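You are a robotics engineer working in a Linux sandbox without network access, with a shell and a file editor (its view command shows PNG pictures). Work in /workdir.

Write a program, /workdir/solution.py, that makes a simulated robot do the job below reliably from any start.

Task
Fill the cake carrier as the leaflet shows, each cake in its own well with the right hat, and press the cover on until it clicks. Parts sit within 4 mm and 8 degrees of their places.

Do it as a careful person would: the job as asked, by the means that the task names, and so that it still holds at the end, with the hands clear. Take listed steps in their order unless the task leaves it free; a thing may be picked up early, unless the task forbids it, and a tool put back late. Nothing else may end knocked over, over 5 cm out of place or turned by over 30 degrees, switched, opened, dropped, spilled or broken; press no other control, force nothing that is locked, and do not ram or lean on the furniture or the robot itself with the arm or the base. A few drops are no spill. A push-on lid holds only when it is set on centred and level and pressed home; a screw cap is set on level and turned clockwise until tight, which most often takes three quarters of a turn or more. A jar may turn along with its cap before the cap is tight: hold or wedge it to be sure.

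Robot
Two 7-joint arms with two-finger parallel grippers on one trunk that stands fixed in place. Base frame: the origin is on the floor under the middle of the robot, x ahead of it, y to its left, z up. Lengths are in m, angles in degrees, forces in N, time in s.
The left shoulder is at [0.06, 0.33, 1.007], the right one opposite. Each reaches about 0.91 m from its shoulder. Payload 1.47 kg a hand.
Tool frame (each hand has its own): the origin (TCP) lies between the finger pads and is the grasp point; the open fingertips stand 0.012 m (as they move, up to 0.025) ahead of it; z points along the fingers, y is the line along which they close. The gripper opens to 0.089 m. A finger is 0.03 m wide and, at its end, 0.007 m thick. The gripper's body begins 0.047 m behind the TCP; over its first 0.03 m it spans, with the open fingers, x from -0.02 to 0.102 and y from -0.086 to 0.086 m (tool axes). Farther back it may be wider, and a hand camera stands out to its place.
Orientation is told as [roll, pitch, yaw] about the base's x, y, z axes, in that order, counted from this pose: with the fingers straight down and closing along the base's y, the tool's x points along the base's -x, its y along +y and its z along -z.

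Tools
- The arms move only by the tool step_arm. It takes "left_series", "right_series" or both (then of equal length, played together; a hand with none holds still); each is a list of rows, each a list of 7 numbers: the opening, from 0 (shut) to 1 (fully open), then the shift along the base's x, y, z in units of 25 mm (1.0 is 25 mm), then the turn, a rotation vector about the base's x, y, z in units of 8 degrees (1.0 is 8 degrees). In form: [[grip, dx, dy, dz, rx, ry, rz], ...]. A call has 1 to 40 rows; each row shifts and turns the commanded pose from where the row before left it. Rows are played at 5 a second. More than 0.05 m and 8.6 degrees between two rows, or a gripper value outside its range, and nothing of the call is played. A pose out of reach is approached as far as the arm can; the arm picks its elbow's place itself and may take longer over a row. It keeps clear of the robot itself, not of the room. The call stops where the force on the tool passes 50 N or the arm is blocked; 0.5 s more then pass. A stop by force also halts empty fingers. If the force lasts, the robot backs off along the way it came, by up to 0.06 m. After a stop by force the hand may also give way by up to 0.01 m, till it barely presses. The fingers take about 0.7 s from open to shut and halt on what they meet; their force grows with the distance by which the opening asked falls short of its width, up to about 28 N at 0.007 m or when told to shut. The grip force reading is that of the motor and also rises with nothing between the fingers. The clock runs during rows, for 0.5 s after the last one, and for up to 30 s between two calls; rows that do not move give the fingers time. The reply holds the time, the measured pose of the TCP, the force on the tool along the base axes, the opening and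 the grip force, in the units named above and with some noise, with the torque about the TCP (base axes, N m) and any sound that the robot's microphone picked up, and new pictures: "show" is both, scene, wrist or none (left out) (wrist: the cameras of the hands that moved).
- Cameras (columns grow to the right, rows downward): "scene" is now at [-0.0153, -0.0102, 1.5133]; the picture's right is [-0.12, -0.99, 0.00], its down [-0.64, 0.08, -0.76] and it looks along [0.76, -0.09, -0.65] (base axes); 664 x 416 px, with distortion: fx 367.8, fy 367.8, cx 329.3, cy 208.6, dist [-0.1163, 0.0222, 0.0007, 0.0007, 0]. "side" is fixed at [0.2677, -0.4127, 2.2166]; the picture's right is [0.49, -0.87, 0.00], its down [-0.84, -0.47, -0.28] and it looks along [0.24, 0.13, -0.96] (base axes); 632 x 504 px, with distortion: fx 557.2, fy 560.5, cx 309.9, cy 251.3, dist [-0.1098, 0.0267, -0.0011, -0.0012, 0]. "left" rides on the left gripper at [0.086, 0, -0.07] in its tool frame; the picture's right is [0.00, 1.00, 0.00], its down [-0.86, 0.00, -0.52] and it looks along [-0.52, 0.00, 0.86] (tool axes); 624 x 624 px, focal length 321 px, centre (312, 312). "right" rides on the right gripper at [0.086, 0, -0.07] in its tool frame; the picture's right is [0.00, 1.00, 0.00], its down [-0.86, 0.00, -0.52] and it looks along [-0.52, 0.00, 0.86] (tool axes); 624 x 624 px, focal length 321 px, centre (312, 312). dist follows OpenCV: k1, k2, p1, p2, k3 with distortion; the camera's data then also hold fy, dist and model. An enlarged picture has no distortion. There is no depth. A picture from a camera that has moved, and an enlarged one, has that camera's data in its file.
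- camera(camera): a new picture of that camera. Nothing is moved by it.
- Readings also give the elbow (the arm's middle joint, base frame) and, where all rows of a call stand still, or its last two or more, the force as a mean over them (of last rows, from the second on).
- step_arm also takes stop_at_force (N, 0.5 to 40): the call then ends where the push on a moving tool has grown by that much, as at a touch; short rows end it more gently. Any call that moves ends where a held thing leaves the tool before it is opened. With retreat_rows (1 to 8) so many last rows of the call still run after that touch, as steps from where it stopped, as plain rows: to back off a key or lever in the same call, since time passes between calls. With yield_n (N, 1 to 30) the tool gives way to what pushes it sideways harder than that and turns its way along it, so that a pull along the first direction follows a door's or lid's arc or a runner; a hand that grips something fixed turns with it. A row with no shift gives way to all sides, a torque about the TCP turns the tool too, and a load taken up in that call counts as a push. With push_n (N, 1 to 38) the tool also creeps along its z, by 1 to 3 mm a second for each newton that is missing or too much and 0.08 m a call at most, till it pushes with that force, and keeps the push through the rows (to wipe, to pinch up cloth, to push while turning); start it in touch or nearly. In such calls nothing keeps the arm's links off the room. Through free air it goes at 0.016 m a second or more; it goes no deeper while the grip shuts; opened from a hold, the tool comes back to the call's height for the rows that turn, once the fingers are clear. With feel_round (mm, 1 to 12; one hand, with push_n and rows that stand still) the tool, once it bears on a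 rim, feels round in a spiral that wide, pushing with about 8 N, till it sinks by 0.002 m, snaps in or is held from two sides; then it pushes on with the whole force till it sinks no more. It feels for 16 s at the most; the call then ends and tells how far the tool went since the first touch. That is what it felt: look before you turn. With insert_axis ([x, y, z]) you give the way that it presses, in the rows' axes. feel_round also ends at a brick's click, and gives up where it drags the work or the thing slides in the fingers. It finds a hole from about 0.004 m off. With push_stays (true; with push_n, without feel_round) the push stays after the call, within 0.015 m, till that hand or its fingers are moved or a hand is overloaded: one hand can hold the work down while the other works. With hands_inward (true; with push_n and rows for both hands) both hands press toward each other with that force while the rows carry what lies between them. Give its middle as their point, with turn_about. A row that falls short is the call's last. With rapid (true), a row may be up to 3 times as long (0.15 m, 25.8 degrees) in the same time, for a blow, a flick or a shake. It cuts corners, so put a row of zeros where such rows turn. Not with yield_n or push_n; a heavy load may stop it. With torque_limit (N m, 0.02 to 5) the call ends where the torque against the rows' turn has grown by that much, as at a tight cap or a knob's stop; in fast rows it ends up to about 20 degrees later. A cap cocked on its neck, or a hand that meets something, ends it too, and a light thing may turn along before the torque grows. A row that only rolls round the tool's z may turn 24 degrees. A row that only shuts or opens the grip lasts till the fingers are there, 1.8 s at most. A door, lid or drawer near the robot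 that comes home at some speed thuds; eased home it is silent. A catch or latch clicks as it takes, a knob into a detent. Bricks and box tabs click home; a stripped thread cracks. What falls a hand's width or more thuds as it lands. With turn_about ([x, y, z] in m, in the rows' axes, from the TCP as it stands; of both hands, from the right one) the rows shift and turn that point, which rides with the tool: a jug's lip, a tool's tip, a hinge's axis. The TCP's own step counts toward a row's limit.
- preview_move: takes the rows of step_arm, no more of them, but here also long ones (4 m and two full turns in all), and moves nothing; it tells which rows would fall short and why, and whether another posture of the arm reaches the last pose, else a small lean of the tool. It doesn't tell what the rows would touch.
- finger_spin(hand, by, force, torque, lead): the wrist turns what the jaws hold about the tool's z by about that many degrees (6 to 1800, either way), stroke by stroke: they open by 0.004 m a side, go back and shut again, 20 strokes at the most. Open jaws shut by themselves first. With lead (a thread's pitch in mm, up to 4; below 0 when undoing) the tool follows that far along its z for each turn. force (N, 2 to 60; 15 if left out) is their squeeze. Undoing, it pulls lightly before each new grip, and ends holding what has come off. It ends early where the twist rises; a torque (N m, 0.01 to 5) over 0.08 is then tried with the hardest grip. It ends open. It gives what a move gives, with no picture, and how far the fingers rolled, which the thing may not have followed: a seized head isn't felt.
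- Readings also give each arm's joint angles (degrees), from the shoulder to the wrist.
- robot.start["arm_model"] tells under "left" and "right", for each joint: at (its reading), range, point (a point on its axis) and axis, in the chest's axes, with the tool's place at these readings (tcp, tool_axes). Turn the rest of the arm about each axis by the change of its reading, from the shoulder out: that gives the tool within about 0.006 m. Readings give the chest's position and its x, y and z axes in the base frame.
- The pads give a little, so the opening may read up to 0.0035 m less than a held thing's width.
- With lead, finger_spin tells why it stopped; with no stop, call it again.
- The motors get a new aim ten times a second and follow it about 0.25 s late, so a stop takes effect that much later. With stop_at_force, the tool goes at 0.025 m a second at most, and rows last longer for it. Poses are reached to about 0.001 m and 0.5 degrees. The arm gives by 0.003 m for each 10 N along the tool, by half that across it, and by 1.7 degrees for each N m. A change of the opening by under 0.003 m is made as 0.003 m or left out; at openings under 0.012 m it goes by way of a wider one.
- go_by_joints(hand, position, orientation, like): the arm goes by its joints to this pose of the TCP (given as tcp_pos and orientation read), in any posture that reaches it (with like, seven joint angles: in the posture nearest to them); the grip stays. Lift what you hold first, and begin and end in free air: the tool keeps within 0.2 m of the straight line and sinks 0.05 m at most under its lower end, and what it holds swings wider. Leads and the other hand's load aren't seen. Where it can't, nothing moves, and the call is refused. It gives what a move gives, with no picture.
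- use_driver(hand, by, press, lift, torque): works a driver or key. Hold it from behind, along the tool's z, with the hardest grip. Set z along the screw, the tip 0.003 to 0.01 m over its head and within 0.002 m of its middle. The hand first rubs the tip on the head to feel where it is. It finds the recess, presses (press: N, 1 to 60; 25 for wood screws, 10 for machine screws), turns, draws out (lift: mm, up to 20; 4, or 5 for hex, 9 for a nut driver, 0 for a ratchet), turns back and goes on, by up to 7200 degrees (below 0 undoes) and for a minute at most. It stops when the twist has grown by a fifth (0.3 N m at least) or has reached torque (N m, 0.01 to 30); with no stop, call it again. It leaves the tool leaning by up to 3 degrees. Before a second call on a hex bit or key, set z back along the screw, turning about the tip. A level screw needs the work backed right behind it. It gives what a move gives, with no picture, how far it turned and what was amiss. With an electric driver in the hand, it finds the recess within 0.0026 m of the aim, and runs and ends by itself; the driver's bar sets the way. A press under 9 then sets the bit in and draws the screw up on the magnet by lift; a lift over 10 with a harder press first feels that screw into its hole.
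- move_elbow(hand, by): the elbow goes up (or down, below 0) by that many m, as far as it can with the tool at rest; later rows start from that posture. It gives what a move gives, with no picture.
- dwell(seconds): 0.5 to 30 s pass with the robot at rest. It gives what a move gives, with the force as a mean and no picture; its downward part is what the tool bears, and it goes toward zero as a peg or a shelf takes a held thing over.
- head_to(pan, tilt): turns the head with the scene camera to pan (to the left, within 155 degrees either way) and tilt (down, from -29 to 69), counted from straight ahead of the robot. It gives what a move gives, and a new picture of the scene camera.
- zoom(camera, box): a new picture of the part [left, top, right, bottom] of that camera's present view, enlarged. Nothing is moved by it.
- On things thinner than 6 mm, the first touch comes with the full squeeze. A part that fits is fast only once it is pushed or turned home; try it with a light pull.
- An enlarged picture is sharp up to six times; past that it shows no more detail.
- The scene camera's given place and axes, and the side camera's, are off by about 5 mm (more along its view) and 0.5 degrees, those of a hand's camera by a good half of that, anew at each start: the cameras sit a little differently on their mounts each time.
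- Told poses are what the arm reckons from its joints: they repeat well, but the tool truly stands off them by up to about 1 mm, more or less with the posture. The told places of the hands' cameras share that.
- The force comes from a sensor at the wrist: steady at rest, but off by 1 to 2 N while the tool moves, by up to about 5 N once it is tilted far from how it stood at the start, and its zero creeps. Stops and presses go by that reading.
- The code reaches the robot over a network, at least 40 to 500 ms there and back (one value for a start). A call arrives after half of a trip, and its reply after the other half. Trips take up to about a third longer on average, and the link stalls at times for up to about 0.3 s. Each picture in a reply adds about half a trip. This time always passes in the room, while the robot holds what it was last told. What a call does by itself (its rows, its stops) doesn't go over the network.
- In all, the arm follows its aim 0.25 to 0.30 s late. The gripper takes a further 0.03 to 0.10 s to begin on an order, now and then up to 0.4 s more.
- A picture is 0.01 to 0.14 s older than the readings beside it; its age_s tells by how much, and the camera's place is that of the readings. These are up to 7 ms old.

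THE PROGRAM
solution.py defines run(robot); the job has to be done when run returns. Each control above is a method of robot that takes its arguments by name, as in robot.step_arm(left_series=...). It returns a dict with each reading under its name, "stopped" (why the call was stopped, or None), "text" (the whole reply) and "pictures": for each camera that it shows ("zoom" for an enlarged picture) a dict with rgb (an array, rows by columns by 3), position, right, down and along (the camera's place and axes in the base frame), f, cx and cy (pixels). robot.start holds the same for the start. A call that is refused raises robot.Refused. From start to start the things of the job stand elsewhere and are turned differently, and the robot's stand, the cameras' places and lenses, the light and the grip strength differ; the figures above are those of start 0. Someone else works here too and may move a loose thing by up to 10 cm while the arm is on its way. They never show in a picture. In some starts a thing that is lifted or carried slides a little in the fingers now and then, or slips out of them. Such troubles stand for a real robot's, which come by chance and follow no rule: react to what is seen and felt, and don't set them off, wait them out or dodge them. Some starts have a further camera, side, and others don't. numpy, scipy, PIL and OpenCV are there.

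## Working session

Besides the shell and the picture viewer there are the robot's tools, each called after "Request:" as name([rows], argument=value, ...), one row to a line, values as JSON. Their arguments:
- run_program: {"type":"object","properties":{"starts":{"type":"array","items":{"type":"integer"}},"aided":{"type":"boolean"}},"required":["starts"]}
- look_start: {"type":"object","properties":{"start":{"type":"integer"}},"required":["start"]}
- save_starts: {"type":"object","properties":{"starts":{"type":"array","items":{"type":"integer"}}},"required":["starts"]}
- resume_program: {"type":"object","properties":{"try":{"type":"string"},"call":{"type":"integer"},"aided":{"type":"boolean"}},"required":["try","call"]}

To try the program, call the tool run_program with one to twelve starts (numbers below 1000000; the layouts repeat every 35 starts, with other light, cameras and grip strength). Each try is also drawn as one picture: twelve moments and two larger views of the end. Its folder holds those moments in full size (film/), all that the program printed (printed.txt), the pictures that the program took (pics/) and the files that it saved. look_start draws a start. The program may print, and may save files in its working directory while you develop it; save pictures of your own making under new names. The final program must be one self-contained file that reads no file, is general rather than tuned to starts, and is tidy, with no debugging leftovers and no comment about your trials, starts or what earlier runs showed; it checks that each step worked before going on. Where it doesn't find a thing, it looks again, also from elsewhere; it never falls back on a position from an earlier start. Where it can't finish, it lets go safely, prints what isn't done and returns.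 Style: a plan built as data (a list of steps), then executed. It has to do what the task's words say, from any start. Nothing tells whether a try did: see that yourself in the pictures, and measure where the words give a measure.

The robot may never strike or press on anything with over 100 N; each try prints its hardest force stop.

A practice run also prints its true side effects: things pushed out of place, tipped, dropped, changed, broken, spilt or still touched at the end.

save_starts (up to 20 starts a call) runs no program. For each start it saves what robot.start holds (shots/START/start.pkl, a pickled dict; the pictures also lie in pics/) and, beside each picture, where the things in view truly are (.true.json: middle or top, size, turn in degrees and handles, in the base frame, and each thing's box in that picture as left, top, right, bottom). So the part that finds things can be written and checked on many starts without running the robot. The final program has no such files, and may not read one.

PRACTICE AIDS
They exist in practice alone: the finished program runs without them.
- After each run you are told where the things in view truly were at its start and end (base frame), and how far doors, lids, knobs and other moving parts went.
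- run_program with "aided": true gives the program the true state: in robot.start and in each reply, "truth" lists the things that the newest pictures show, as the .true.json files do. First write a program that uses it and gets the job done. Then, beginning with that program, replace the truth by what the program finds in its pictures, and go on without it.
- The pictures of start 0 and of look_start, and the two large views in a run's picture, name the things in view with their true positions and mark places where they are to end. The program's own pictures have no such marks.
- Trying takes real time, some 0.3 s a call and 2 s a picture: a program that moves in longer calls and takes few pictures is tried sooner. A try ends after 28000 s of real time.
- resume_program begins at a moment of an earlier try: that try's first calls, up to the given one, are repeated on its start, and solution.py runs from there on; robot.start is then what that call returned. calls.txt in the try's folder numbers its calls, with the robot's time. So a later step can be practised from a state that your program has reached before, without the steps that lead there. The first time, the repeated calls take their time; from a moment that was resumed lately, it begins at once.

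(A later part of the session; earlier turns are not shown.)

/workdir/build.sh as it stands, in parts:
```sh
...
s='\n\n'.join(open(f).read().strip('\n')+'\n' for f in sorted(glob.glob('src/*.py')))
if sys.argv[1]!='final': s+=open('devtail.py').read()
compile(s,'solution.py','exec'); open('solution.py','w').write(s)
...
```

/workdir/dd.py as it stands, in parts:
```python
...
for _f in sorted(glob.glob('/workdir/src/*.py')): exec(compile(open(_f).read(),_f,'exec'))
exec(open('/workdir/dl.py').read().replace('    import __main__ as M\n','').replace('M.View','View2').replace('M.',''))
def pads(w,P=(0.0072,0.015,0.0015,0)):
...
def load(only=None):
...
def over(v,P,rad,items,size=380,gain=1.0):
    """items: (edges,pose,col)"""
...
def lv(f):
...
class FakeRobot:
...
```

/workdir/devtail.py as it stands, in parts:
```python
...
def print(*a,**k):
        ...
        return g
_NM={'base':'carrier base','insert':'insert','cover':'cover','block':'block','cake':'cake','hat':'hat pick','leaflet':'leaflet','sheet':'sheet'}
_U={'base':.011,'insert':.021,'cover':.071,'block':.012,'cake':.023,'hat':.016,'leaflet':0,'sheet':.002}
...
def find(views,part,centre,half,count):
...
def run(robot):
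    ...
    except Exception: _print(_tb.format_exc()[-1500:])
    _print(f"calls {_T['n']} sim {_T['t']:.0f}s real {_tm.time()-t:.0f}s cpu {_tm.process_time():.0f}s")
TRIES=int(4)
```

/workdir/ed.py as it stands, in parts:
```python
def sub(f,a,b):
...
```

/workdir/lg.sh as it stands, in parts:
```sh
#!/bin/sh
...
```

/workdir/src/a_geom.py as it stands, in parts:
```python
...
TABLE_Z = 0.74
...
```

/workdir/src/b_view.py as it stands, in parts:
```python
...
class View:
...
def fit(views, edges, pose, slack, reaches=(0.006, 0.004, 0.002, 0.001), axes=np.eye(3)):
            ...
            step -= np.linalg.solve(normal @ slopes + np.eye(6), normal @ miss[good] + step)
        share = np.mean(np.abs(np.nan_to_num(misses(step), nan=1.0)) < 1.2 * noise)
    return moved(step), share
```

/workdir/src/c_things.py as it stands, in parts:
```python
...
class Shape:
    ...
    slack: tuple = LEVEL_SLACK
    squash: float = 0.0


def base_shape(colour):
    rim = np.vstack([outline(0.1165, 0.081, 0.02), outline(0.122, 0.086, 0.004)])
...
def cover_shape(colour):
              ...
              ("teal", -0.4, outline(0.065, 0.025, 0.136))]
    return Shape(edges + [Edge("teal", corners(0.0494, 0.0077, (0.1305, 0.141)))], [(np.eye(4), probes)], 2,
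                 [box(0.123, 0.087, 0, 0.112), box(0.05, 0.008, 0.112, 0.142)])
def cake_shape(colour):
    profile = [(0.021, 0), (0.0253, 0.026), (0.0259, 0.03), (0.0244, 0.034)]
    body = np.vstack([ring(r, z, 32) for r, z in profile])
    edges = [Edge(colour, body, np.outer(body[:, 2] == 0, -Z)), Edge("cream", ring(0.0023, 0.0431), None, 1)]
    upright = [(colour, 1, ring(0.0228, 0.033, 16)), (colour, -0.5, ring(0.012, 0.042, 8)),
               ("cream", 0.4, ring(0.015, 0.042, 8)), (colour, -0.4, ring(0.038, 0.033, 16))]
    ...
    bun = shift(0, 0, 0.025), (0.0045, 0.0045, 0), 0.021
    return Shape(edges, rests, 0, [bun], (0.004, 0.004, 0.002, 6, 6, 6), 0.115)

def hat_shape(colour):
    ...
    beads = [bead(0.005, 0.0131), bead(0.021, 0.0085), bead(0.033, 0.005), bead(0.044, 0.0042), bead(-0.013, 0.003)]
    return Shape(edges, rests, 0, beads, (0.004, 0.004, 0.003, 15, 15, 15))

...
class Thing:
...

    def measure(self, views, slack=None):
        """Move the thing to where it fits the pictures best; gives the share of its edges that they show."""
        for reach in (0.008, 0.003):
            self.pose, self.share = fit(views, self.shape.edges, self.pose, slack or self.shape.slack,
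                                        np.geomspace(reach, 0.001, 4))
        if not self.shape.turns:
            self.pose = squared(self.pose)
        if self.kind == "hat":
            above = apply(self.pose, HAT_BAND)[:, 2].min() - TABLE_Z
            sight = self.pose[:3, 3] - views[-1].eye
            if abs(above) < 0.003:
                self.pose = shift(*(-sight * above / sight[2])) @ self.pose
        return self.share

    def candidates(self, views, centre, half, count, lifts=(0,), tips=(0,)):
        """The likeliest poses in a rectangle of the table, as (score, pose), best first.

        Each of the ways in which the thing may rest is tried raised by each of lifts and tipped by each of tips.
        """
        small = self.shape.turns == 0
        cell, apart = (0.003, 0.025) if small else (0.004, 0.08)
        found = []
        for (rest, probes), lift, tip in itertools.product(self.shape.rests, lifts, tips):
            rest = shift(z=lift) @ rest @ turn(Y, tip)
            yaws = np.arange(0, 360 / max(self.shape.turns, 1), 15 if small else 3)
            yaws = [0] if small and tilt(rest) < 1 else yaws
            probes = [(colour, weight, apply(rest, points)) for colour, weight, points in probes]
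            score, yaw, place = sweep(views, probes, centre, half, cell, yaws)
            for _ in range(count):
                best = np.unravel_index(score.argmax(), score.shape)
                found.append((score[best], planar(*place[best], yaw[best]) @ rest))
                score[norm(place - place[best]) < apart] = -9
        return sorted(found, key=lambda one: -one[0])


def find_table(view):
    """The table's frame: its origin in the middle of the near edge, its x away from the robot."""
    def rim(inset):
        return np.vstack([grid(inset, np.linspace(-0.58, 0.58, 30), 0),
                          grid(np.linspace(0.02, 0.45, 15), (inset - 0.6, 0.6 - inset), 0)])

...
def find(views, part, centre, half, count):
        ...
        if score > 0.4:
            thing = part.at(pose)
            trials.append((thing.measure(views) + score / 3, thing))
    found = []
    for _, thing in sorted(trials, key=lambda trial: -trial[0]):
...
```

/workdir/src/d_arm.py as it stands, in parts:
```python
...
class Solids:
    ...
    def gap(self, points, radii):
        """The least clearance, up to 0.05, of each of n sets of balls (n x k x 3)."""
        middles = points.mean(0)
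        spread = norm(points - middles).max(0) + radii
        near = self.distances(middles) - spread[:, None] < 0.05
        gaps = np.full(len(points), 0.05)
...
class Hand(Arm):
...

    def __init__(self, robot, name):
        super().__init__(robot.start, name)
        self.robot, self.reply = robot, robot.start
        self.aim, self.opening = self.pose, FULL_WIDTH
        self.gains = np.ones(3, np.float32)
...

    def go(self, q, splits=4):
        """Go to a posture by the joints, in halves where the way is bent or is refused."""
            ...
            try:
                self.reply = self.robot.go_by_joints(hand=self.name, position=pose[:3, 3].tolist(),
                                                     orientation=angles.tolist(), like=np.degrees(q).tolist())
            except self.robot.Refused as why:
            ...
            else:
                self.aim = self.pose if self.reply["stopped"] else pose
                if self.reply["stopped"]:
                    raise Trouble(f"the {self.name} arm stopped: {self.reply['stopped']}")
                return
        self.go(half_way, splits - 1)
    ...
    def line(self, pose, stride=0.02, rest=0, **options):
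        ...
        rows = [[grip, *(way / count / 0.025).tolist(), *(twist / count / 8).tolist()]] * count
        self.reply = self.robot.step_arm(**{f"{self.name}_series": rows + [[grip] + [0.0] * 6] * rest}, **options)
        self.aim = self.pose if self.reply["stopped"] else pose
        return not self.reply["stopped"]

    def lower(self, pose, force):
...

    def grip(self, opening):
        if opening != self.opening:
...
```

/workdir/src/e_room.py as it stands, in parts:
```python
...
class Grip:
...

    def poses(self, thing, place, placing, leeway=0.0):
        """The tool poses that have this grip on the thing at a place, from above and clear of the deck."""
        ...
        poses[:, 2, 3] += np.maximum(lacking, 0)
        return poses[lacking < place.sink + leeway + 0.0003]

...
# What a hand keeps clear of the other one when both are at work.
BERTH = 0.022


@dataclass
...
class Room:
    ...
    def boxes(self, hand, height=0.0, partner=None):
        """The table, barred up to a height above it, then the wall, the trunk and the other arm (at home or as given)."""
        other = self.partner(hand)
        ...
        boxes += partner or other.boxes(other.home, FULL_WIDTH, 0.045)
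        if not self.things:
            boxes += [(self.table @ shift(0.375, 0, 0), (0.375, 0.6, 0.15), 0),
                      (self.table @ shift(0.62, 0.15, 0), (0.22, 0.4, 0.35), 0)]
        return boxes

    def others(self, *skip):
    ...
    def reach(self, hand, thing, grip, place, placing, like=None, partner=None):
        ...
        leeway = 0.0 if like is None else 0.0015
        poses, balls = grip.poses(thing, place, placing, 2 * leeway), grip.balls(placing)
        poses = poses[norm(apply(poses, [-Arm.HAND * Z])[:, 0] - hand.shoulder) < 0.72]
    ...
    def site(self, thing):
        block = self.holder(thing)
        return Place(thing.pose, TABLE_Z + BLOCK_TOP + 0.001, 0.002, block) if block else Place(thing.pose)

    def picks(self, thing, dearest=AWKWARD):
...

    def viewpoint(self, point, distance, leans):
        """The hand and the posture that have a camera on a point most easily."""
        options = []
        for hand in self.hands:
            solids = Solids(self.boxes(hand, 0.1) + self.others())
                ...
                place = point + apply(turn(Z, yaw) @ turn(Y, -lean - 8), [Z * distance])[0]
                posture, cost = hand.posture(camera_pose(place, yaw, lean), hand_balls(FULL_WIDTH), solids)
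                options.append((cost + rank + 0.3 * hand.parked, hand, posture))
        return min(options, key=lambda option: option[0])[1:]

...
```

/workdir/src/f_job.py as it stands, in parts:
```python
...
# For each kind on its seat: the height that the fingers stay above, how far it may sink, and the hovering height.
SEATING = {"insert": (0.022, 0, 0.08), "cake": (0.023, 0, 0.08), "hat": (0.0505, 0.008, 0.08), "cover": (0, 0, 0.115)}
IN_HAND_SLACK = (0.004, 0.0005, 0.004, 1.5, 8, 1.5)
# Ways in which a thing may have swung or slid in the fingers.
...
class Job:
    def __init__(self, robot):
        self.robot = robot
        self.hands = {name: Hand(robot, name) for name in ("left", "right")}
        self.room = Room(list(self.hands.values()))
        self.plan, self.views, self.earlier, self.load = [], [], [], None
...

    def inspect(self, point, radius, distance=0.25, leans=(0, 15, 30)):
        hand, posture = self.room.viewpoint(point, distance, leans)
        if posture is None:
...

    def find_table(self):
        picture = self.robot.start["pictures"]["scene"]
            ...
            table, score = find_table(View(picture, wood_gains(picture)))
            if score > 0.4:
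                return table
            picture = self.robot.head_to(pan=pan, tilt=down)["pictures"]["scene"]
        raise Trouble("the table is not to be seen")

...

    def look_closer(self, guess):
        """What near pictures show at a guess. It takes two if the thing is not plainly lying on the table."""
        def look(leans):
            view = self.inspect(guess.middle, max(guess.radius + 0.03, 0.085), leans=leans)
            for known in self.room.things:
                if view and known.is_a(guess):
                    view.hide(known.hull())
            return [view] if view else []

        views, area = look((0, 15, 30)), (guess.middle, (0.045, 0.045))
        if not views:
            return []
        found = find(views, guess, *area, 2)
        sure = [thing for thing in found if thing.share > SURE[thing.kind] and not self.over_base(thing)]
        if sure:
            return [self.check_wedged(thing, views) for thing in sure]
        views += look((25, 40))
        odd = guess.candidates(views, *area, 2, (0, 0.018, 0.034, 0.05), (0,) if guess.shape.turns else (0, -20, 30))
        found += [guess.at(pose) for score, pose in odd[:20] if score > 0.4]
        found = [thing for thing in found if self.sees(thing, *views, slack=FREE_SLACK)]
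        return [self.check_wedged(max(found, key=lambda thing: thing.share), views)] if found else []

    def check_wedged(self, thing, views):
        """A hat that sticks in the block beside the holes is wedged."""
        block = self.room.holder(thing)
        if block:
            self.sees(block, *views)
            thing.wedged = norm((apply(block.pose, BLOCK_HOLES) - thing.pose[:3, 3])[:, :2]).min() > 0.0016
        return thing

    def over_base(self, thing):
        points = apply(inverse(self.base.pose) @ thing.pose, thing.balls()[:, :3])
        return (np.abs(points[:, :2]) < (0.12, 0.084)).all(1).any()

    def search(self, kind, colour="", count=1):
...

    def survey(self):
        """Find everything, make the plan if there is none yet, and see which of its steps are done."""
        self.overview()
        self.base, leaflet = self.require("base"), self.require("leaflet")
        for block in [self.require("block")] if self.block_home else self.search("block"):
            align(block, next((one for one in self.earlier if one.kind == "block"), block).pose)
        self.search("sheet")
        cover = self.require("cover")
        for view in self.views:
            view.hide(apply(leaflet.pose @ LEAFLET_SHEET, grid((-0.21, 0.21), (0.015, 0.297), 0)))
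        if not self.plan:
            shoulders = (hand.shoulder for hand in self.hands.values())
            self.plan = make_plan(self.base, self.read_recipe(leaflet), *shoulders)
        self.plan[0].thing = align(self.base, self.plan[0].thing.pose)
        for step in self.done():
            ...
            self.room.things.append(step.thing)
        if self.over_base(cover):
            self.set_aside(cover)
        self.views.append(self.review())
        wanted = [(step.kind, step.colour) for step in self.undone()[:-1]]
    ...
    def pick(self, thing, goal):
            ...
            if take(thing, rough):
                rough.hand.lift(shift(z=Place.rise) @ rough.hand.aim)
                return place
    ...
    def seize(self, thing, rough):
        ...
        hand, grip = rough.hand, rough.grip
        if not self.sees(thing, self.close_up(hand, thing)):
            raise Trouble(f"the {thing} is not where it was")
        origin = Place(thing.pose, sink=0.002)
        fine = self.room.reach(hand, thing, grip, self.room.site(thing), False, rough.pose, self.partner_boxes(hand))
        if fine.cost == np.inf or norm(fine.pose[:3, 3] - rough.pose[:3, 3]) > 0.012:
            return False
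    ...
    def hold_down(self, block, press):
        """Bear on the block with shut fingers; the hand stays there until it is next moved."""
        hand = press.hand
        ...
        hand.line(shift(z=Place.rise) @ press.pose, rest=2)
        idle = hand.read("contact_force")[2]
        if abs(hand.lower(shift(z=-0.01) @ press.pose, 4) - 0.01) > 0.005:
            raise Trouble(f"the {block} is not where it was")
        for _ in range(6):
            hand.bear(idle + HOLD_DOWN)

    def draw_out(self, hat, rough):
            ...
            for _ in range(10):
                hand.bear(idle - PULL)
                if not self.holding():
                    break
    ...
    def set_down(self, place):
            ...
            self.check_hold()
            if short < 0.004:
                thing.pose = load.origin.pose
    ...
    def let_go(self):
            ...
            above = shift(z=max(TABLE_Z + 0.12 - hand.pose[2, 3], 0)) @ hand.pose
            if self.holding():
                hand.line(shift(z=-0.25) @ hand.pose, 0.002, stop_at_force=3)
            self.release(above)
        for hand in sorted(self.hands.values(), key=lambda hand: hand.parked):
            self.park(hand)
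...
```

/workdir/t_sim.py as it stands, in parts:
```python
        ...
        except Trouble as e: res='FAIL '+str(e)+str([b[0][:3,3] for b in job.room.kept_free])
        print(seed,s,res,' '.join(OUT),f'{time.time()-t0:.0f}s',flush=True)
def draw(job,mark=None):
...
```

View /workdir/pics/m.png

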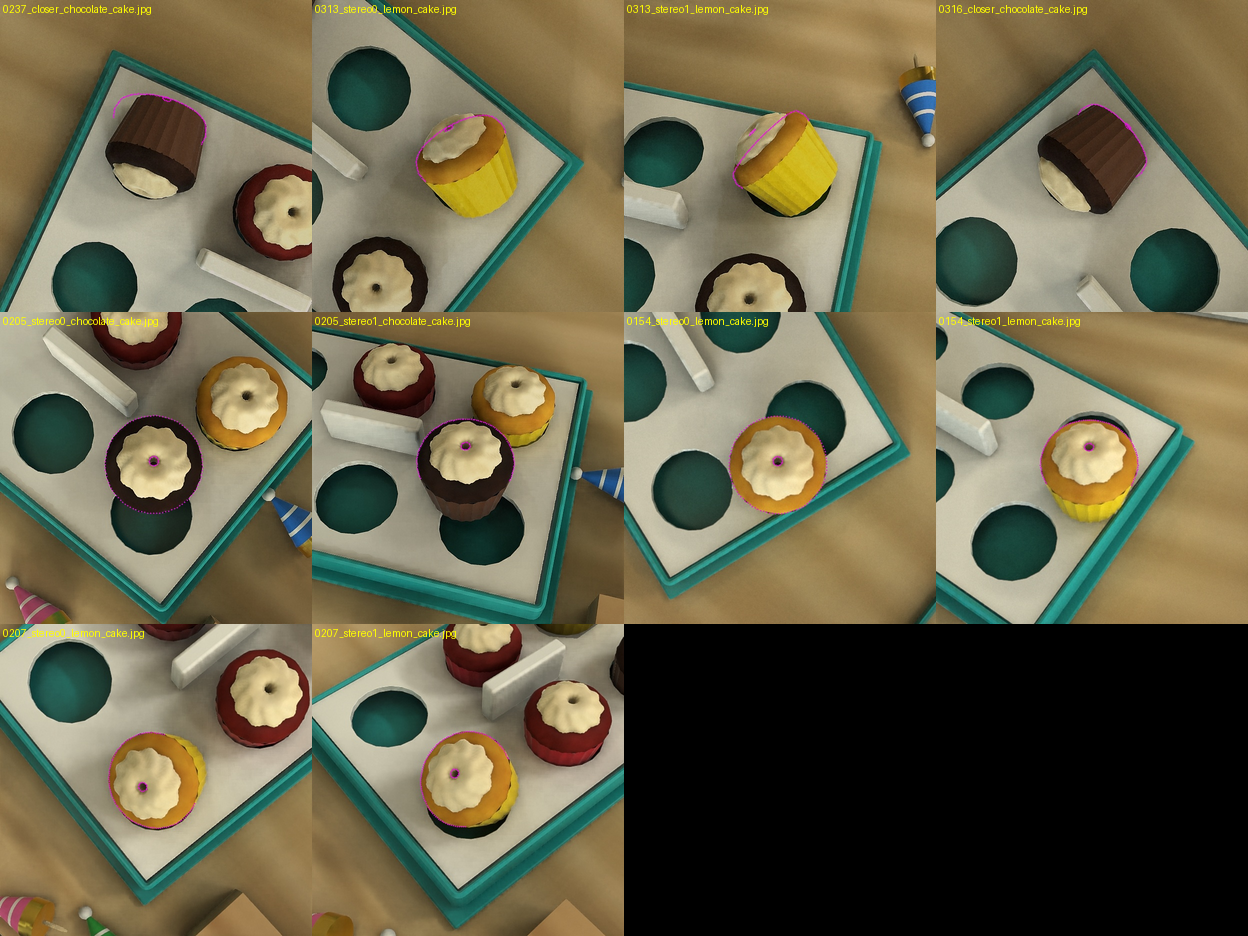

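```bash
cd /workdir && F="sees True \(base\|insert\)\|sees True.* q\(1\|0.[789]\)\|lower short -\?[01]\.\|NOT H\|found\|closer.* 1 .*ttilt 10[34]\|SET ASIDE\|hold True\|SURVEY\|REVIEW\|POSTURE\|force on the tool changed"; ./lg.sh 030_start4 367 1010 "$F" | grep -v "DO \|transfer.* [0-3]\.[0-9] " | cut -c1-140| head -50; echo ...; ./lg.sh 030_start7 845 935 "$F" | head -30
```

```text
[367] PRINT the green hat slipped out of the fingers
[400] DIG OUT green hat
[400] transfer green hat [0.705 -0.051 0.753] inf NONE 
[420] transfer green hat [0.705 -0.051 0.753] inf NONE 
[437] transfer green hat [0.705 -0.051 0.753] inf NONE 
[444] lower short 5.7 xy [0.8 -0.1] ang 0.3 F [-0.4 0.7 0.6] w 0.0663
[451] lower short 6.6 xy [0.8 -0.2] ang 0.4 F [-0.4 0.6 0.1] w 0.0663
[458] lower short 7.1 xy [0.3 0.] ang 0.5 F [-0.5 0.9 0.4] w 0.0663
[468] lower short 14.7 xy [0.5 0.3] ang 0.1 F [-0.6 -0.6 0.1] w 0.0663
[475] lower short 16.3 xy [-0.3 0.7] ang 0.1 F [-0.4 -0.2 0.3] w 0.0663
[476] PRINT there is no way to take the red velvet cake
[506] DIG OUT green hat
[506] transfer green hat [0.697 -0.048 0.753] inf NONE 
[524] transfer green hat [0.697 -0.048 0.753] inf NONE 
[544] transfer green hat [0.697 -0.048 0.753] inf NONE 
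[563] transfer green hat [0.697 -0.048 0.753] inf NONE 
[579] lower short 2.8 xy [0.2 0.1] ang 0.2 F [-0.1 -0.4 0.1] w 0.0445
[581] transfer green hat [0.697 -0.048 0.753] inf NONE 
[599] transfer green hat [0.697 -0.048 0.753] inf NONE 
[616] transfer green hat [0.697 -0.048 0.753] inf NONE 
[616] transfer green hat [0.697 -0.048 0.753] inf NONE 
[616] CLEARING None None
[616] PRINT there is no way to take the green hat
[634] closer red velvet cake [0.823 0.158 0.768] 1 ['red velvet cake q0.94 at [0.824 0.159 0.763] tilt 2 err [0.2 1.1 -0.3] ttilt 0']
[653] DIG OUT green hat
[653] transfer green hat [0.693 -0.054 0.763] inf NONE 
[653] transfer green hat [0.693 -0.054 0.763] inf NONE 
[653] CLEARING None None
[653] PRINT there is no way to take the green hat
[670] closer red velvet cake [0.824 0.158 0.768] 1 ['red velvet cake q0.97 at [0.824 0.159 0.762] tilt 1 err [0.1 0.9 -0.6] ttilt 0']
[689] DIG OUT green hat
[689] transfer green hat [0.693 -0.054 0.765] 9.4 right lean 105 w0.024 cost 8.2 tool-tilt 3 via [0.623 0.08 0.754]
[689] transfer green hat [0.693 -0.054 0.765] 9.8 right lean 105 w0.024 cost 8.2 tool-tilt 3 via [0.861 -0.122 0.754]
[967] sees False green hat q0.29 at [0.873 -0.135 0.749] tilt 113 err [4.5 -0.3 -1.2] ttilt 103
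[967] PRINT the green hat is not where it was
...
[852] MOVED clear carrier cover [0.854, -0.273, 0.811] [0.853, -0.273, 0.891]
[853] MOVED clear carrier cover [0.853, -0.273, 0.891] [0.829, -0.211, 0.811]
[853] ! go_by_joints stopped (right hand): the held thing left the tool[] [[-1.5, 0.3, -0.9], [-0.9, 2.4, 1.1]]
[853] PRINT the right arm stopped: stopped (right hand): the held thing left the tool
[857] release w 0.0
[873] sees True chocolate cake q0.69 at [0.59 0.04 0.766] tilt 1 err [-0. -0.1 -1.2] ttilt 0
[876] DO cover
[876] transfer cover [0.829 -0.211 0.796] 1.7 right lean 30 w0.016 cost 0.8 tool-tilt 30 
[885] MOVED clear carrier cover [0.829, -0.212, 0.811] [0.829, -0.212, 0.888]
[886] MOVED clear carrier cover [0.829, -0.212, 0.888] [0.773, -0.134, 0.923]
[887] MOVED clear carrier cover [0.773, -0.134, 0.923] [0.673, 0.038, 0.927]
[891] INJECT DROP cover [0.03, -0.04, 0]
[892] MOVED clear carrier cover [0.674, 0.037, 0.927] [0.704, -0.003, 0.927]
[893] MOVED clear carrier cover [0.704, -0.003, 0.927] [0.719, -0.024, 0.848]
[897] PRINT the cover slipped out of the fingers
[901] release w 0.0
[918] MOVED clear carrier cover [0.719, -0.024, 0.848] [0.704, -0.011, 0.836]
[920] closer cover [0.926 -0.002 0.796] 2 []
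[926] closer cover [0.674 0.036 0.912] 2 ['cover q0.37 at [0.667 0.035 0.815] tilt 3 err [-35.9 45.8 -20.5] ttilt 19 dyaw -12.3']
[926] transfer cover [0.668 0.035 0.8] 2.5 right lean 15 w0.016 cost 0.4 tool-tilt 18 via [0.82 -0.306 0.74]
[930] sees False cover q0.31 at [0.667 0.035 0.815] tilt 3 err [-35.9 45.8 -20.5] ttilt 19 dyaw -12.3
[930] PRINT the cover is not where it was
```

```bash
cd /workdir && python - <<'E'
from ed import sub
# memory
sub('d','''(n x k x 3)."""
        middles''','''(n x k x 3)."""
        if points.size > 60000 and len(points) > 1:
            return np.concatenate([self.gap(half, radii) for half in np.array_split(points, 2)])
        middles''')
# shared replies
sub('d','''    def __init__(self, robot, name):
        super().__init__(robot.start, name)
        self.robot, self.reply = robot, robot.start
''','''    def __init__(self, robot, name, hands):
        super().__init__(robot.start, name)
        self.robot, self.hands, self.reply = robot, hands, robot.start
''')
sub('d','''    def go(self, q, splits=4):''','''    def took(self, reply, aim):
        """Take note of the reply to a move; tells whether that ended without a stop, which halts both hands."""
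        self.aim = aim
        for hand in self.hands.values():
            hand.reply = reply
            hand.aim = hand.pose if reply["stopped"] else hand.aim
        return not reply["stopped"]

    def go(self, q, splits=4):''')
sub('d','''                self.reply = self.robot.go_by_joints(hand=self.name, position=pose[:3, 3].tolist(),
                                                     orientation=angles.tolist(), like=np.degrees(q).tolist())''',
'''                reply = self.robot.go_by_joints(hand=self.name, position=pose[:3, 3].tolist(),
                                                orientation=angles.tolist(), like=np.degrees(q).tolist())''')
sub('d','''                self.aim = self.pose if self.reply["stopped"] else pose
                if self.reply["stopped"]:
                    raise Trouble(f"the {self.name} arm stopped: {self.reply['stopped']}")
''','''                if not self.took(reply, pose):
                    raise Trouble(f"the {self.name} arm {reply['stopped']}")
''')
sub('d','''        self.reply = self.robot.step_arm(**{f"{self.name}_series": rows + [[grip] + [0.0] * 6] * rest}, **options)
        self.aim = self.pose if self.reply["stopped"] else pose
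        return not self.reply["stopped"]
''','''        rows += [[grip] + [0.0] * 6] * rest
        return self.took(self.robot.step_arm(**{f"{self.name}_series": rows}, **options), pose)
''')
sub('d','''    def grip(self, opening):''','''    def bear_down(self, force):
        for _ in range(8):
            if self.read("contact_force")[2] < force - 4:
                self.bear(force)

    def grip(self, opening):''')
sub('f','''        self.hands = {name: Hand(robot, name) for name in ("left", "right")}
''','''        self.hands = {}
        for name in ("left", "right"):
            self.hands[name] = Hand(robot, name, self.hands)
''')
sub('f','''        """Bear on the block with shut fingers; the hand stays there until it is next moved."""''','''        """Set shut fingers on the block."""''')
sub('f','''        idle = hand.read("contact_force")[2]
        if abs(hand.lower''','''        if abs(hand.lower''')
sub('f','''        for _ in range(6):
            hand.bear(idle + HOLD_DOWN)
''','''        hand.bear_down(HOLD_DOWN)
''')
sub('f','''                hand.bear(idle - PULL)
''','''                rough.helper.hand.bear_down(HOLD_DOWN)
                hand.bear(idle - PULL)
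''')
sub('f','''"""Set shut fingers on the block."""''','''"""Bear on the block with shut fingers."""''')
# share needs enough points
sub('b','share = np.mean(np.abs(np.nan_to_num(misses(step), nan=1.0)) < 1.2 * noise)','share = np.sum(np.abs(np.nan_to_num(misses(step), nan=1.0)) < 1.2 * noise) / max(len(noise), 50)')
# cake model
sub('c','''    squash: float = 0.0
''','''    squash: float = 0.0
    foot: np.ndarray = None
    tipped_edges: list = None
''')
sub('c','''    profile = [(0.021, 0), (0.0253, 0.026), (0.0259, 0.03), (0.0244, 0.034)]
    body = np.vstack([ring(r, z, 32) for r, z in profile])
    edges = [Edge(colour, body, np.outer(body[:, 2] == 0, -Z)), Edge("cream", ring(0.0023, 0.0431), None, 1)]
''','''    profile = [(0.021, 0), (0.0253, 0.026), (0.0259, 0.03), (0.0244, 0.034), (0.019, 0.037)]
    body = np.vstack([ring(r, z, 32) for r, z in profile])
    hole = Edge("cream", ring(0.0023, 0.0431), np.tile(0.16 * Z, (24, 1)), 1)
    edges = [Edge(colour, body, np.outer(body[:, 2] == 0, -Z)), hole, hole]
''')
sub('c','(0.004, 0.004, 0.002, 6, 6, 6), 0.115)','(0.004, 0.004, 0.002, 6, 6, 6), 0.115, body, [Edge(colour, body), hole, hole])')
sub('c','(0.004, 0.004, 0.003, 15, 15, 15))','(0.004, 0.004, 0.003, 15, 15, 15), foot=HAT_BAND)')
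sub('c','''    return Shape(edges + [Edge("teal", corners(0.0494, 0.0077, (0.1305, 0.141)))], [(np.eye(4), probes)], 2,''',
'''    return Shape(edges + [Edge("teal", corners(0.0494, 0.0077, (0.1305, 0.141)))] * 2, [(np.eye(4), probes)], 2,''')
s=open('src/c_things.py').read()
i=s.index('    def measure(self'); j=s.index('def find_table')
s=s[:i]+'''    def measure(self, views, slack=None):
        """Move the thing to where it fits the pictures best; gives the share of its edges that they show.

        A small thing that seems sunk into the table, or a hat just above it, is put on it along the line of sight.
        """
        shape = self.shape
        for reach in (0.008, 0.003):
            edges = shape.tipped_edges if shape.tipped_edges and tilt(self.pose) > 20 else shape.edges
            self.pose, self.share = fit(views, edges, self.pose, slack or shape.slack, np.geomspace(reach, 0.001, 4))
        if not shape.turns:
            self.pose = squared(self.pose)
            above = apply(self.pose, shape.foot)[:, 2].min() - TABLE_Z
            sight = self.pose[:3, 3] - views[-1].eye
            if above < (0.003 if self.kind == "hat" else 0):
                self.pose = shift(*(-sight * above / sight[2])) @ self.pose
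                self.share *= above > -0.012
        return self.share

    def odd_rests(self):
        """Ways in which the thing may lie on other things after a fall."""
        raised = [(shift(z=z) @ rest, probes) for rest, probes in self.shape.rests for z in (0, 0.018, 0.034, 0.05)]
        if not self.shape.turns:
            return [(rest @ turn(Y, tip), probes) for rest, probes in raised for tip in (0, -20, 30)]
        tips = [turn(axis, degrees) for axis in ring(1, 0, 8) for degrees in (7, 14, 21, 28)]
        return raised + [(shift(z=-apply(tip, self.balls()[:, :3])[:, 2].min()) @ tip, raised[0][1]) for tip in tips]

    def candidates(self, views, centre, half, count, rests=None):
        """The likeliest poses in a rectangle of the table, as (score, pose), best first."""
        small = self.shape.turns == 0
        cell, apart = (0.003, 0.025) if small else (0.004, 0.08)
        found = []
        for rest, probes in rests or self.shape.rests:
            yaws = np.arange(0, 360 / max(self.shape.turns, 1), 15 if small else 3)
            yaws = [0] if small and tilt(rest) < 1 else yaws
            probes = [(colour, weight, apply(rest, points)) for colour, weight, points in probes]
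            score, yaw, place = sweep(views, probes, centre, half, cell, yaws)
            for _ in range(count):
                best = np.unravel_index(score.argmax(), score.shape)
                found.append((score[best], planar(*place[best], yaw[best]) @ rest))
                score[norm(place - place[best]) < apart] = -9
        return sorted((one for one in found if one[0] > 0.4), key=lambda one: -one[0])


'''+s[j:]
open('src/c_things.py','w').write(s)
sub('c','''        if score > 0.4:
            thing = part.at(pose)
            trials.append((thing.measure(views) + score / 3, thing))
''','''        thing = part.at(pose)
        trials.append((thing.measure(views) + score / 3, thing))
''')
# room
sub('e','''        if not self.things:
            boxes += [(self.table @ shift(0.375, 0, 0), (0.375, 0.6, 0.15), 0),
                      (self.table @ shift(0.62, 0.15, 0), (0.22, 0.4, 0.35), 0)]
        return boxes
''','''        unknown = {"cover": (self.table @ shift(0.375, 0, 0), (0.375, 0.6, 0.18), 0),
                   "leaflet": (self.table @ shift(0.62, 0.15, 0), (0.22, 0.4, 0.35), 0)}
        return boxes + [part for kind, part in unknown.items() if all(thing.kind != kind for thing in self.things)]
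''')
sub('e','''        """The table, barred up to a height above it, then the wall, the trunk and the other arm (at home or as given)."""''',
'''        """The table, barred up to a height above it, the wall, the trunk and the other arm (at home or as given).

        Until the tall things are found, all the room that they may take is barred too.
        """''')
sub('e','''    def poses(self, thing, place, placing, leeway=0.0):''','''    def poses(self, thing, place, placing, eased=False):''')
sub('e','''        return poses[lacking < place.sink + leeway + 0.0003]''','''        return poses[lacking < 0.0003 + (max(place.sink + 0.003, 0.008 * placing) if eased else place.sink)]''')
sub('e','grip.poses(thing, place, placing, 2 * leeway)','grip.poses(thing, place, placing, like is not None)')
sub('e','''        return Place(thing.pose, TABLE_Z + BLOCK_TOP + 0.001, 0.002, block) if block else Place(thing.pose)
''','''        if block:
            return Place(thing.pose, TABLE_Z + BLOCK_TOP + 0.001, 0.002, block)
        return Place(thing.pose, rise=COVER_RISE if thing.kind == "cover" else Place.rise)
''')
sub('e','BERTH = 0.022\n','BERTH = 0.022\nCOVER_RISE = 0.115\n')
sub('f','"cover": (0, 0, 0.115)}','\n           "cover": (0, 0, COVER_RISE)}')
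sub('f','0.008, 0.08), \n','0.008, 0.08),\n')
sub('e','''    def viewpoint(self, point, distance, leans):
        """The hand and the posture that have a camera on a point most easily."""
        options = []
''','''    def viewpoint(self, point, distance, leans, earlier=()):
        """The hand and the posture that have a camera on a point most easily, from another side than earlier views."""
        options = [(np.inf, None, None)]
''')
sub('e','''                posture, cost = hand.posture(camera_pose(place, yaw, lean), hand_balls(FULL_WIDTH), solids)
                options.append((cost + rank + 0.3 * hand.parked, hand, posture))
''','''                if all(unit(place - point) @ unit(view.eye - point) < 0.95 for view in earlier):
                    posture, cost = hand.posture(camera_pose(place, yaw, lean), hand_balls(FULL_WIDTH), solids)
                    options.append((cost + rank + 0.3 * hand.parked, hand, posture))
''')
sub('f','''    def inspect(self, point, radius, distance=0.25, leans=(0, 15, 30)):
        hand, posture = self.room.viewpoint(point, distance, leans)''','''    def inspect(self, point, radius, distance, leans=(0, 15, 30, -25, 40), earlier=()):
        hand, posture = self.room.viewpoint(point, distance, leans, earlier)''')
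s=open('src/f_job.py').read()
i=s.index('    def look_closer'); j=s.index('    def check_wedged')
s=s[:i]+'''    def look_closer(self, guess):
        """What near pictures show at a guess. It takes two unless the thing plainly lies on the table."""
        big, views = bool(guess.shape.turns), []
        area = guess.middle, (0.1, 0.1) if big else (0.045, 0.045)

        def look():
            view = self.inspect(guess.middle, *((0.25, 0.36) if big else (0.085, 0.25)), earlier=views)
            if view:
                for known in filter(guess.is_a, self.room.things):
                    view.hide(known.hull())
                views.append(view)
            return view

        if not look():
            return []
        found = find(views, guess, *area, 2)
        found = [thing for thing in found if thing.share > SURE[thing.kind] and not self.over_base(thing)]
        if not found:
            look()
            found = self.fallen(guess, views, area)
        return [self.check_wedged(thing, views) for thing in found]

    def fallen(self, part, views, area):
        """The thing like a part that the pictures show best, however it lies, as a list of one or none."""
        odd = [(score, part.at(pose)) for score, pose in part.candidates(views, *area, 2, part.odd_rests())[:24]]
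        seen = [(score, thing) for score, thing in odd if self.sees(thing, *views, slack=FREE_SLACK)]
        return [thing for _, thing in sorted(seen, key=lambda one: -one[1].share - one[0] / 5)[:1]]

'''+s[j:]
i=s.index('    def survey(self'); j=s.index('        for view in self.views:\n            view.hide(apply(leaflet')
s=s[:i]+'''    def survey(self):
        """Find everything, make the plan if there is none yet, and see which of its steps are done."""
        self.overview()
        leaflet = self.require("leaflet")
        for block in [self.require("block")] if self.block_home else self.search("block"):
            align(block, next((one for one in self.earlier if one.kind == "block"), block).pose)
        self.search("sheet")
        cover = self.require("cover")
        if self.over_base(cover):
            self.room.things += [step.thing for step in self.plan if step.thing]
            self.set_aside(cover)
            return self.survey()
        self.base = self.require("base")
'''+s[j:]
open('src/f_job.py','w').write(s)
sub('f','''        if self.over_base(cover):
            self.set_aside(cover)
        self.views.append''','''        self.views.append''')
sub('f','''    def over_base(self, thing):
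''','''    def over_base(self, thing):
        if not self.base:
            return False
''')
sub('f','''                rough.hand.lift(shift(z=Place.rise) @ rough.hand.aim)''','''                rough.hand.lift(shift(z=self.load.origin.rise) @ rough.hand.aim)''')
sub('f','''        if not self.sees(thing, self.close_up(hand, thing)):
            raise Trouble(f"the {thing} is not where it was")
        origin = Place(thing.pose, sink=0.002)
        fine = self.room.reach(hand, thing, grip, self.room.site(thing), False, rough.pose, self.partner_boxes(hand))
''','''        spread = carried(hand.pose, hand_balls(PEEP))
        if hand.opening < PEEP and Solids(self.room.others(thing)).gap(spread[None, :, :3], spread[:, 3])[0] > 0.003:
            hand.grip(PEEP)
        if not self.sees(thing, self.close_up(hand, thing)):
            raise Trouble(f"the {thing} is not where it was")
        hand.grip(grip.approach)
        site = self.room.site(thing)
        origin = Place(thing.pose, sink=0.002, rise=site.rise)
        fine = self.room.reach(hand, thing, grip, site, False, rough.pose, self.partner_boxes(hand))
''')
sub('f','IN_HAND_SLACK =','# The opening at which the camera sees enough between the fingers.\nPEEP = 0.038\nIN_HAND_SLACK =')
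sub('f','if short < 0.004:','if short < (0.004 if step else 0.008):')
sub('f','''            if self.holding():
                hand.line(shift(z=-0.25) @ hand.pose, 0.002, stop_at_force=3)
''','''            if self.holding():
                hand.line(shift(z=-0.25) @ hand.pose, 0.002, stop_at_force=3)
            self.earlier.insert(0, self.load.thing.at(planar(*hand.pose[:2, 3], 0)))
''')
sub('devtail.py','''cpu {_tm.process_time():.0f}s")''','''cpu {_tm.process_time():.0f}s mem {__import__('resource').getrusage(0).ru_maxrss//1000}")''')
E
./build.sh; cat > t_fall.py <<'E'
from dd import *
import re
U={'cake':.023,'hat':.016,'insert':.021,'cover':.071}; NM={'cake':'cake','hat':'hat pick','insert':'insert','cover':'cover'}
def err(th,T):
    c=apply(th.pose,[[0,0,U[th.kind]]])[0]; t=min((t for t in T if NM[th.kind] in t['name'] and th.colour in t['name']),key=lambda t:norm(c-t['centre']))
    return f"q{th.share:.2f} err {((c-t['centre'])*1000).round(1)} tilt {tilt(th.pose):.0f}/{t['tilt']}"
def case(f):
    fs=[f,f.replace('stereo0','stereo1')] if 'stereo' in f else [f]
    L=[lv(x) for x in fs]; views=[x[0] for x in L]; g,T=L[0][1],L[-1][2]
    job=Job(FakeRobot(pickle.load(open('shots/0/start.pkl','rb'))))
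    for t in T:
        if 'cake' in t['name'] and 'carrier' not in t['name'] and t['tilt']<8 and not(g.kind=='cake' and g.colour in t['name'] and norm((t['centre']-g.middle)[:2])<.03):
            job.room.things.append(Thing('cake',t['name'].split(' bite')[0],shift(*t['centre'])@shift(z=-.023)))
    return job,g,views,T
if __name__=='__main__':
  ims=[]
  for f in sys.argv[1:]:
    job,g,views,T=case(f); t0=time.time(); big=g.shape.turns
    area=g.middle,(.1,.1) if big else (.045,.045)
    a=find(views[:1],g,*area,2); r=job.fallen(g,views,area)
    print(f[9:-4],'| flat',[err(x,T) for x in a[:1]],'| odd',[err(x,T) for x in r],f'{time.time()-t0:.0f}s')
    for v in views:
        if r: ims.append(over(v,r[0].middle,.22 if big else .05,[(r[0].shape.tipped_edges or r[0].shape.edges,r[0].pose,(255,0,255))],300))
  ims+=[ims[0]*0]*(-len(ims)%5); cv2.imwrite('pics/m.png',np.vstack([np.hstack(ims[i:i+5]) for i in range(0,len(ims),5)])[:,:,::-1])
E
python t_fall.py runs/030_start12/v/*closer_choc*.pkl runs/030_start7/v/0{123,228,268,316}_closer_red*.pkl runs/030*/v/*stereo0*cake.pkl runs/030_start6/v/0327_closer*.pkl runs/024_start18/v/*closer*cake.pkl | sed 's/  */ /g'
```

```text
2008 solution.py
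start12/v/0237_closer_chocolate_cake | flat ['q0.66 err [ 4.1 0.1 -1.8] tilt 93/81'] | odd ['q0.74 err [ 0.1 -0.9 2.8] tilt 79/81'] 1s
start12/v/0316_closer_chocolate_cake | flat ['q0.74 err [ 3.4 0.5 -2.3] tilt 88/81'] | odd ['q0.78 err [ 3.4 0.6 -2.2] tilt 89/81'] 1s
start12/v/0394_closer_chocolate_cake | flat ['q0.81 err [ 2.9 -1.5 -2.5] tilt 87/81'] | odd ['q0.81 err [ 3. -1.5 -1.9] tilt 88/81'] 1s
start12/v/0453_closer_chocolate_cake | flat ['q0.87 err [ 2. -1.3 -2.7] tilt 85/81'] | odd ['q0.86 err [ 1.8 -1.1 -0.4] tilt 85/81'] 1s
start7/v/0123_closer_red_velvet_cake | flat ['q0.62 err [0.4 2. 2.4] tilt 94/81'] | odd ['q0.74 err [ 0.2 -1.1 1.4] tilt 79/81'] 1s
start7/v/0228_closer_red_velvet_cake | flat ['q0.74 err [ 0.5 -1.1 1. ] tilt 79/81'] | odd ['q0.74 err [ 0.5 -1.2 1. ] tilt 79/81'] 1s
start7/v/0268_closer_red_velvet_cake | flat ['q0.62 err [0.5 2. 2.4] tilt 95/81'] | odd ['q0.75 err [ 0.3 -1.2 1.5] tilt 78/81'] 1s
start7/v/0316_closer_red_velvet_cake | flat ['q0.74 err [ 0.3 -1.1 1.4] tilt 79/81'] | odd ['q0.74 err [ 0.3 -1.1 1.4] tilt 79/81'] 1s
start0/v/0205_stereo0_chocolate_cake | flat ['q0.97 err [-0.1 1.3 -0.8] tilt 1/0'] | odd ['q0.94 err [-0.3 1. 1.1] tilt 1/0'] 1s
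start12/v/0313_stereo0_lemon_cake | flat ['q0.78 err [ 1.4 -0.3 0.4] tilt 52/53'] | odd ['q0.76 err [ 1.3 -0.3 0.7] tilt 51/53'] 1s
start2/v/0295_stereo0_chocolate_cake | flat ['q0.93 err [-0.5 1.1 0.6] tilt 5/4'] | odd ['q0.93 err [-0.5 1. 1.2] tilt 5/4'] 1s
start3/v/0154_stereo0_lemon_cake | flat ['q0.97 err [ 1.2 0.1 -0.6] tilt 1/0'] | odd ['q0.97 err [ 1.1 -0.2 2. ] tilt 0/0'] 1s
start4/v/0207_stereo0_lemon_cake | flat ['q0.95 err [-0.3 0.7 1.9] tilt 30/29'] | odd ['q0.96 err [-0.1 0.7 0.7] tilt 30/29'] 1s
start6/v/0327_closer_red_velvet_cake | flat ['q0.82 err [ 1.5 -0.1 -3.6] tilt 1/0'] | odd ['q0.84 err [ 1.8 0.1 -3.6] tilt 1/0'] 1s
start18/v/0194_closer_red_velvet_cake | flat ['q0.94 err [0.6 0.7 2.1] tilt 79/81'] | odd ['q0.94 err [0.5 0.3 5.6] tilt 80/81'] 1s
```

View /workdir/pics/m.png

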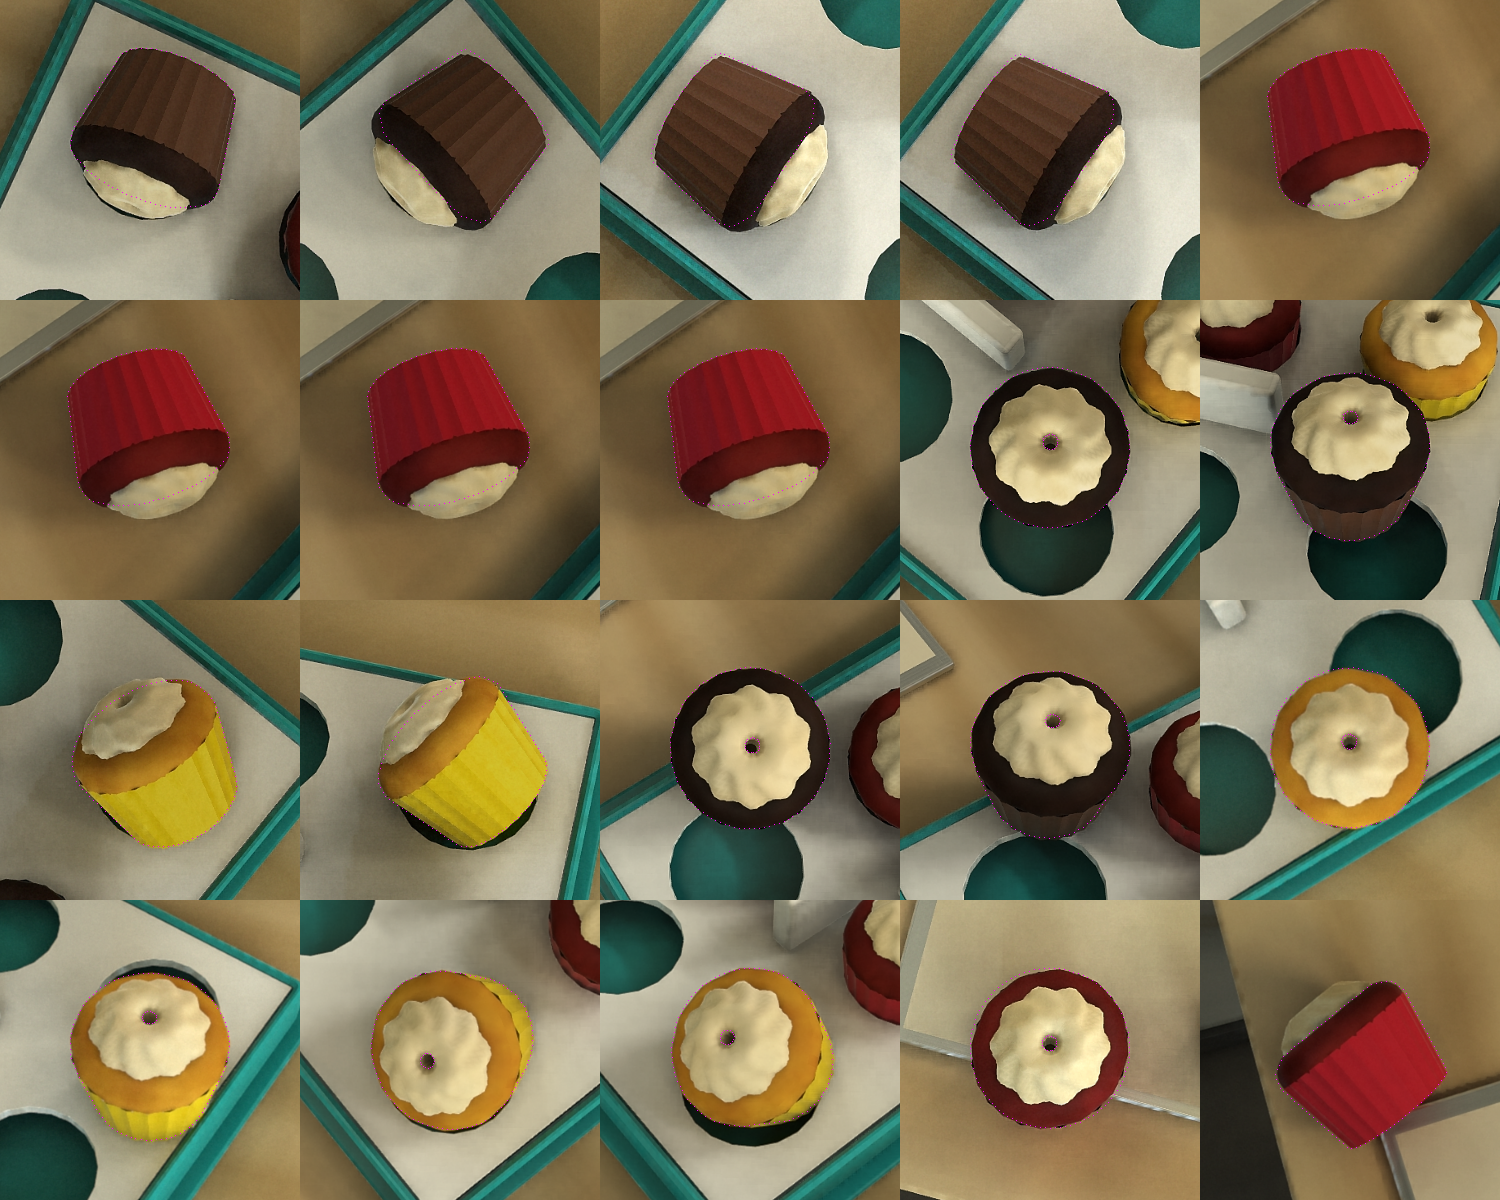

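```bash
cd /workdir && cp pics/m.png pics/m0.png; ls runs/030*/v/*stereo0*cover.pkl runs/030*/v/*closer*cover.pkl runs/030*/v/*{stereo0,closer}*insert.pkl 2>/dev/null | tr '\n' ' '; grep -H "closer.*hat.* 2 \[" runs/030*/log.txt | sed 's/  */ /g; s/log.txt//' | cut -c10-170
```

```text
runs/030_start1/v/0078_closer_insert.pkl runs/030_start12/v/0080_closer_insert.pkl runs/030_start7/v/0920_stereo0_cover.pkl runs/030_start7/v/0926_stereo0_cover.pkl runs/030_start7/v/0947_stereo0_cover.pkl runs/030_start7/v/0953_stereo0_cover.pkl runs/030_start7/v/0975_stereo0_cover.pkl runs/030_start7/v/0981_stereo0_cover.pkl runs/030_start7/v/0987_stereo0_cover.pkl start7/:[290 592s] closer green hat [ 0.555 -0.135 0.753] 2 []
```

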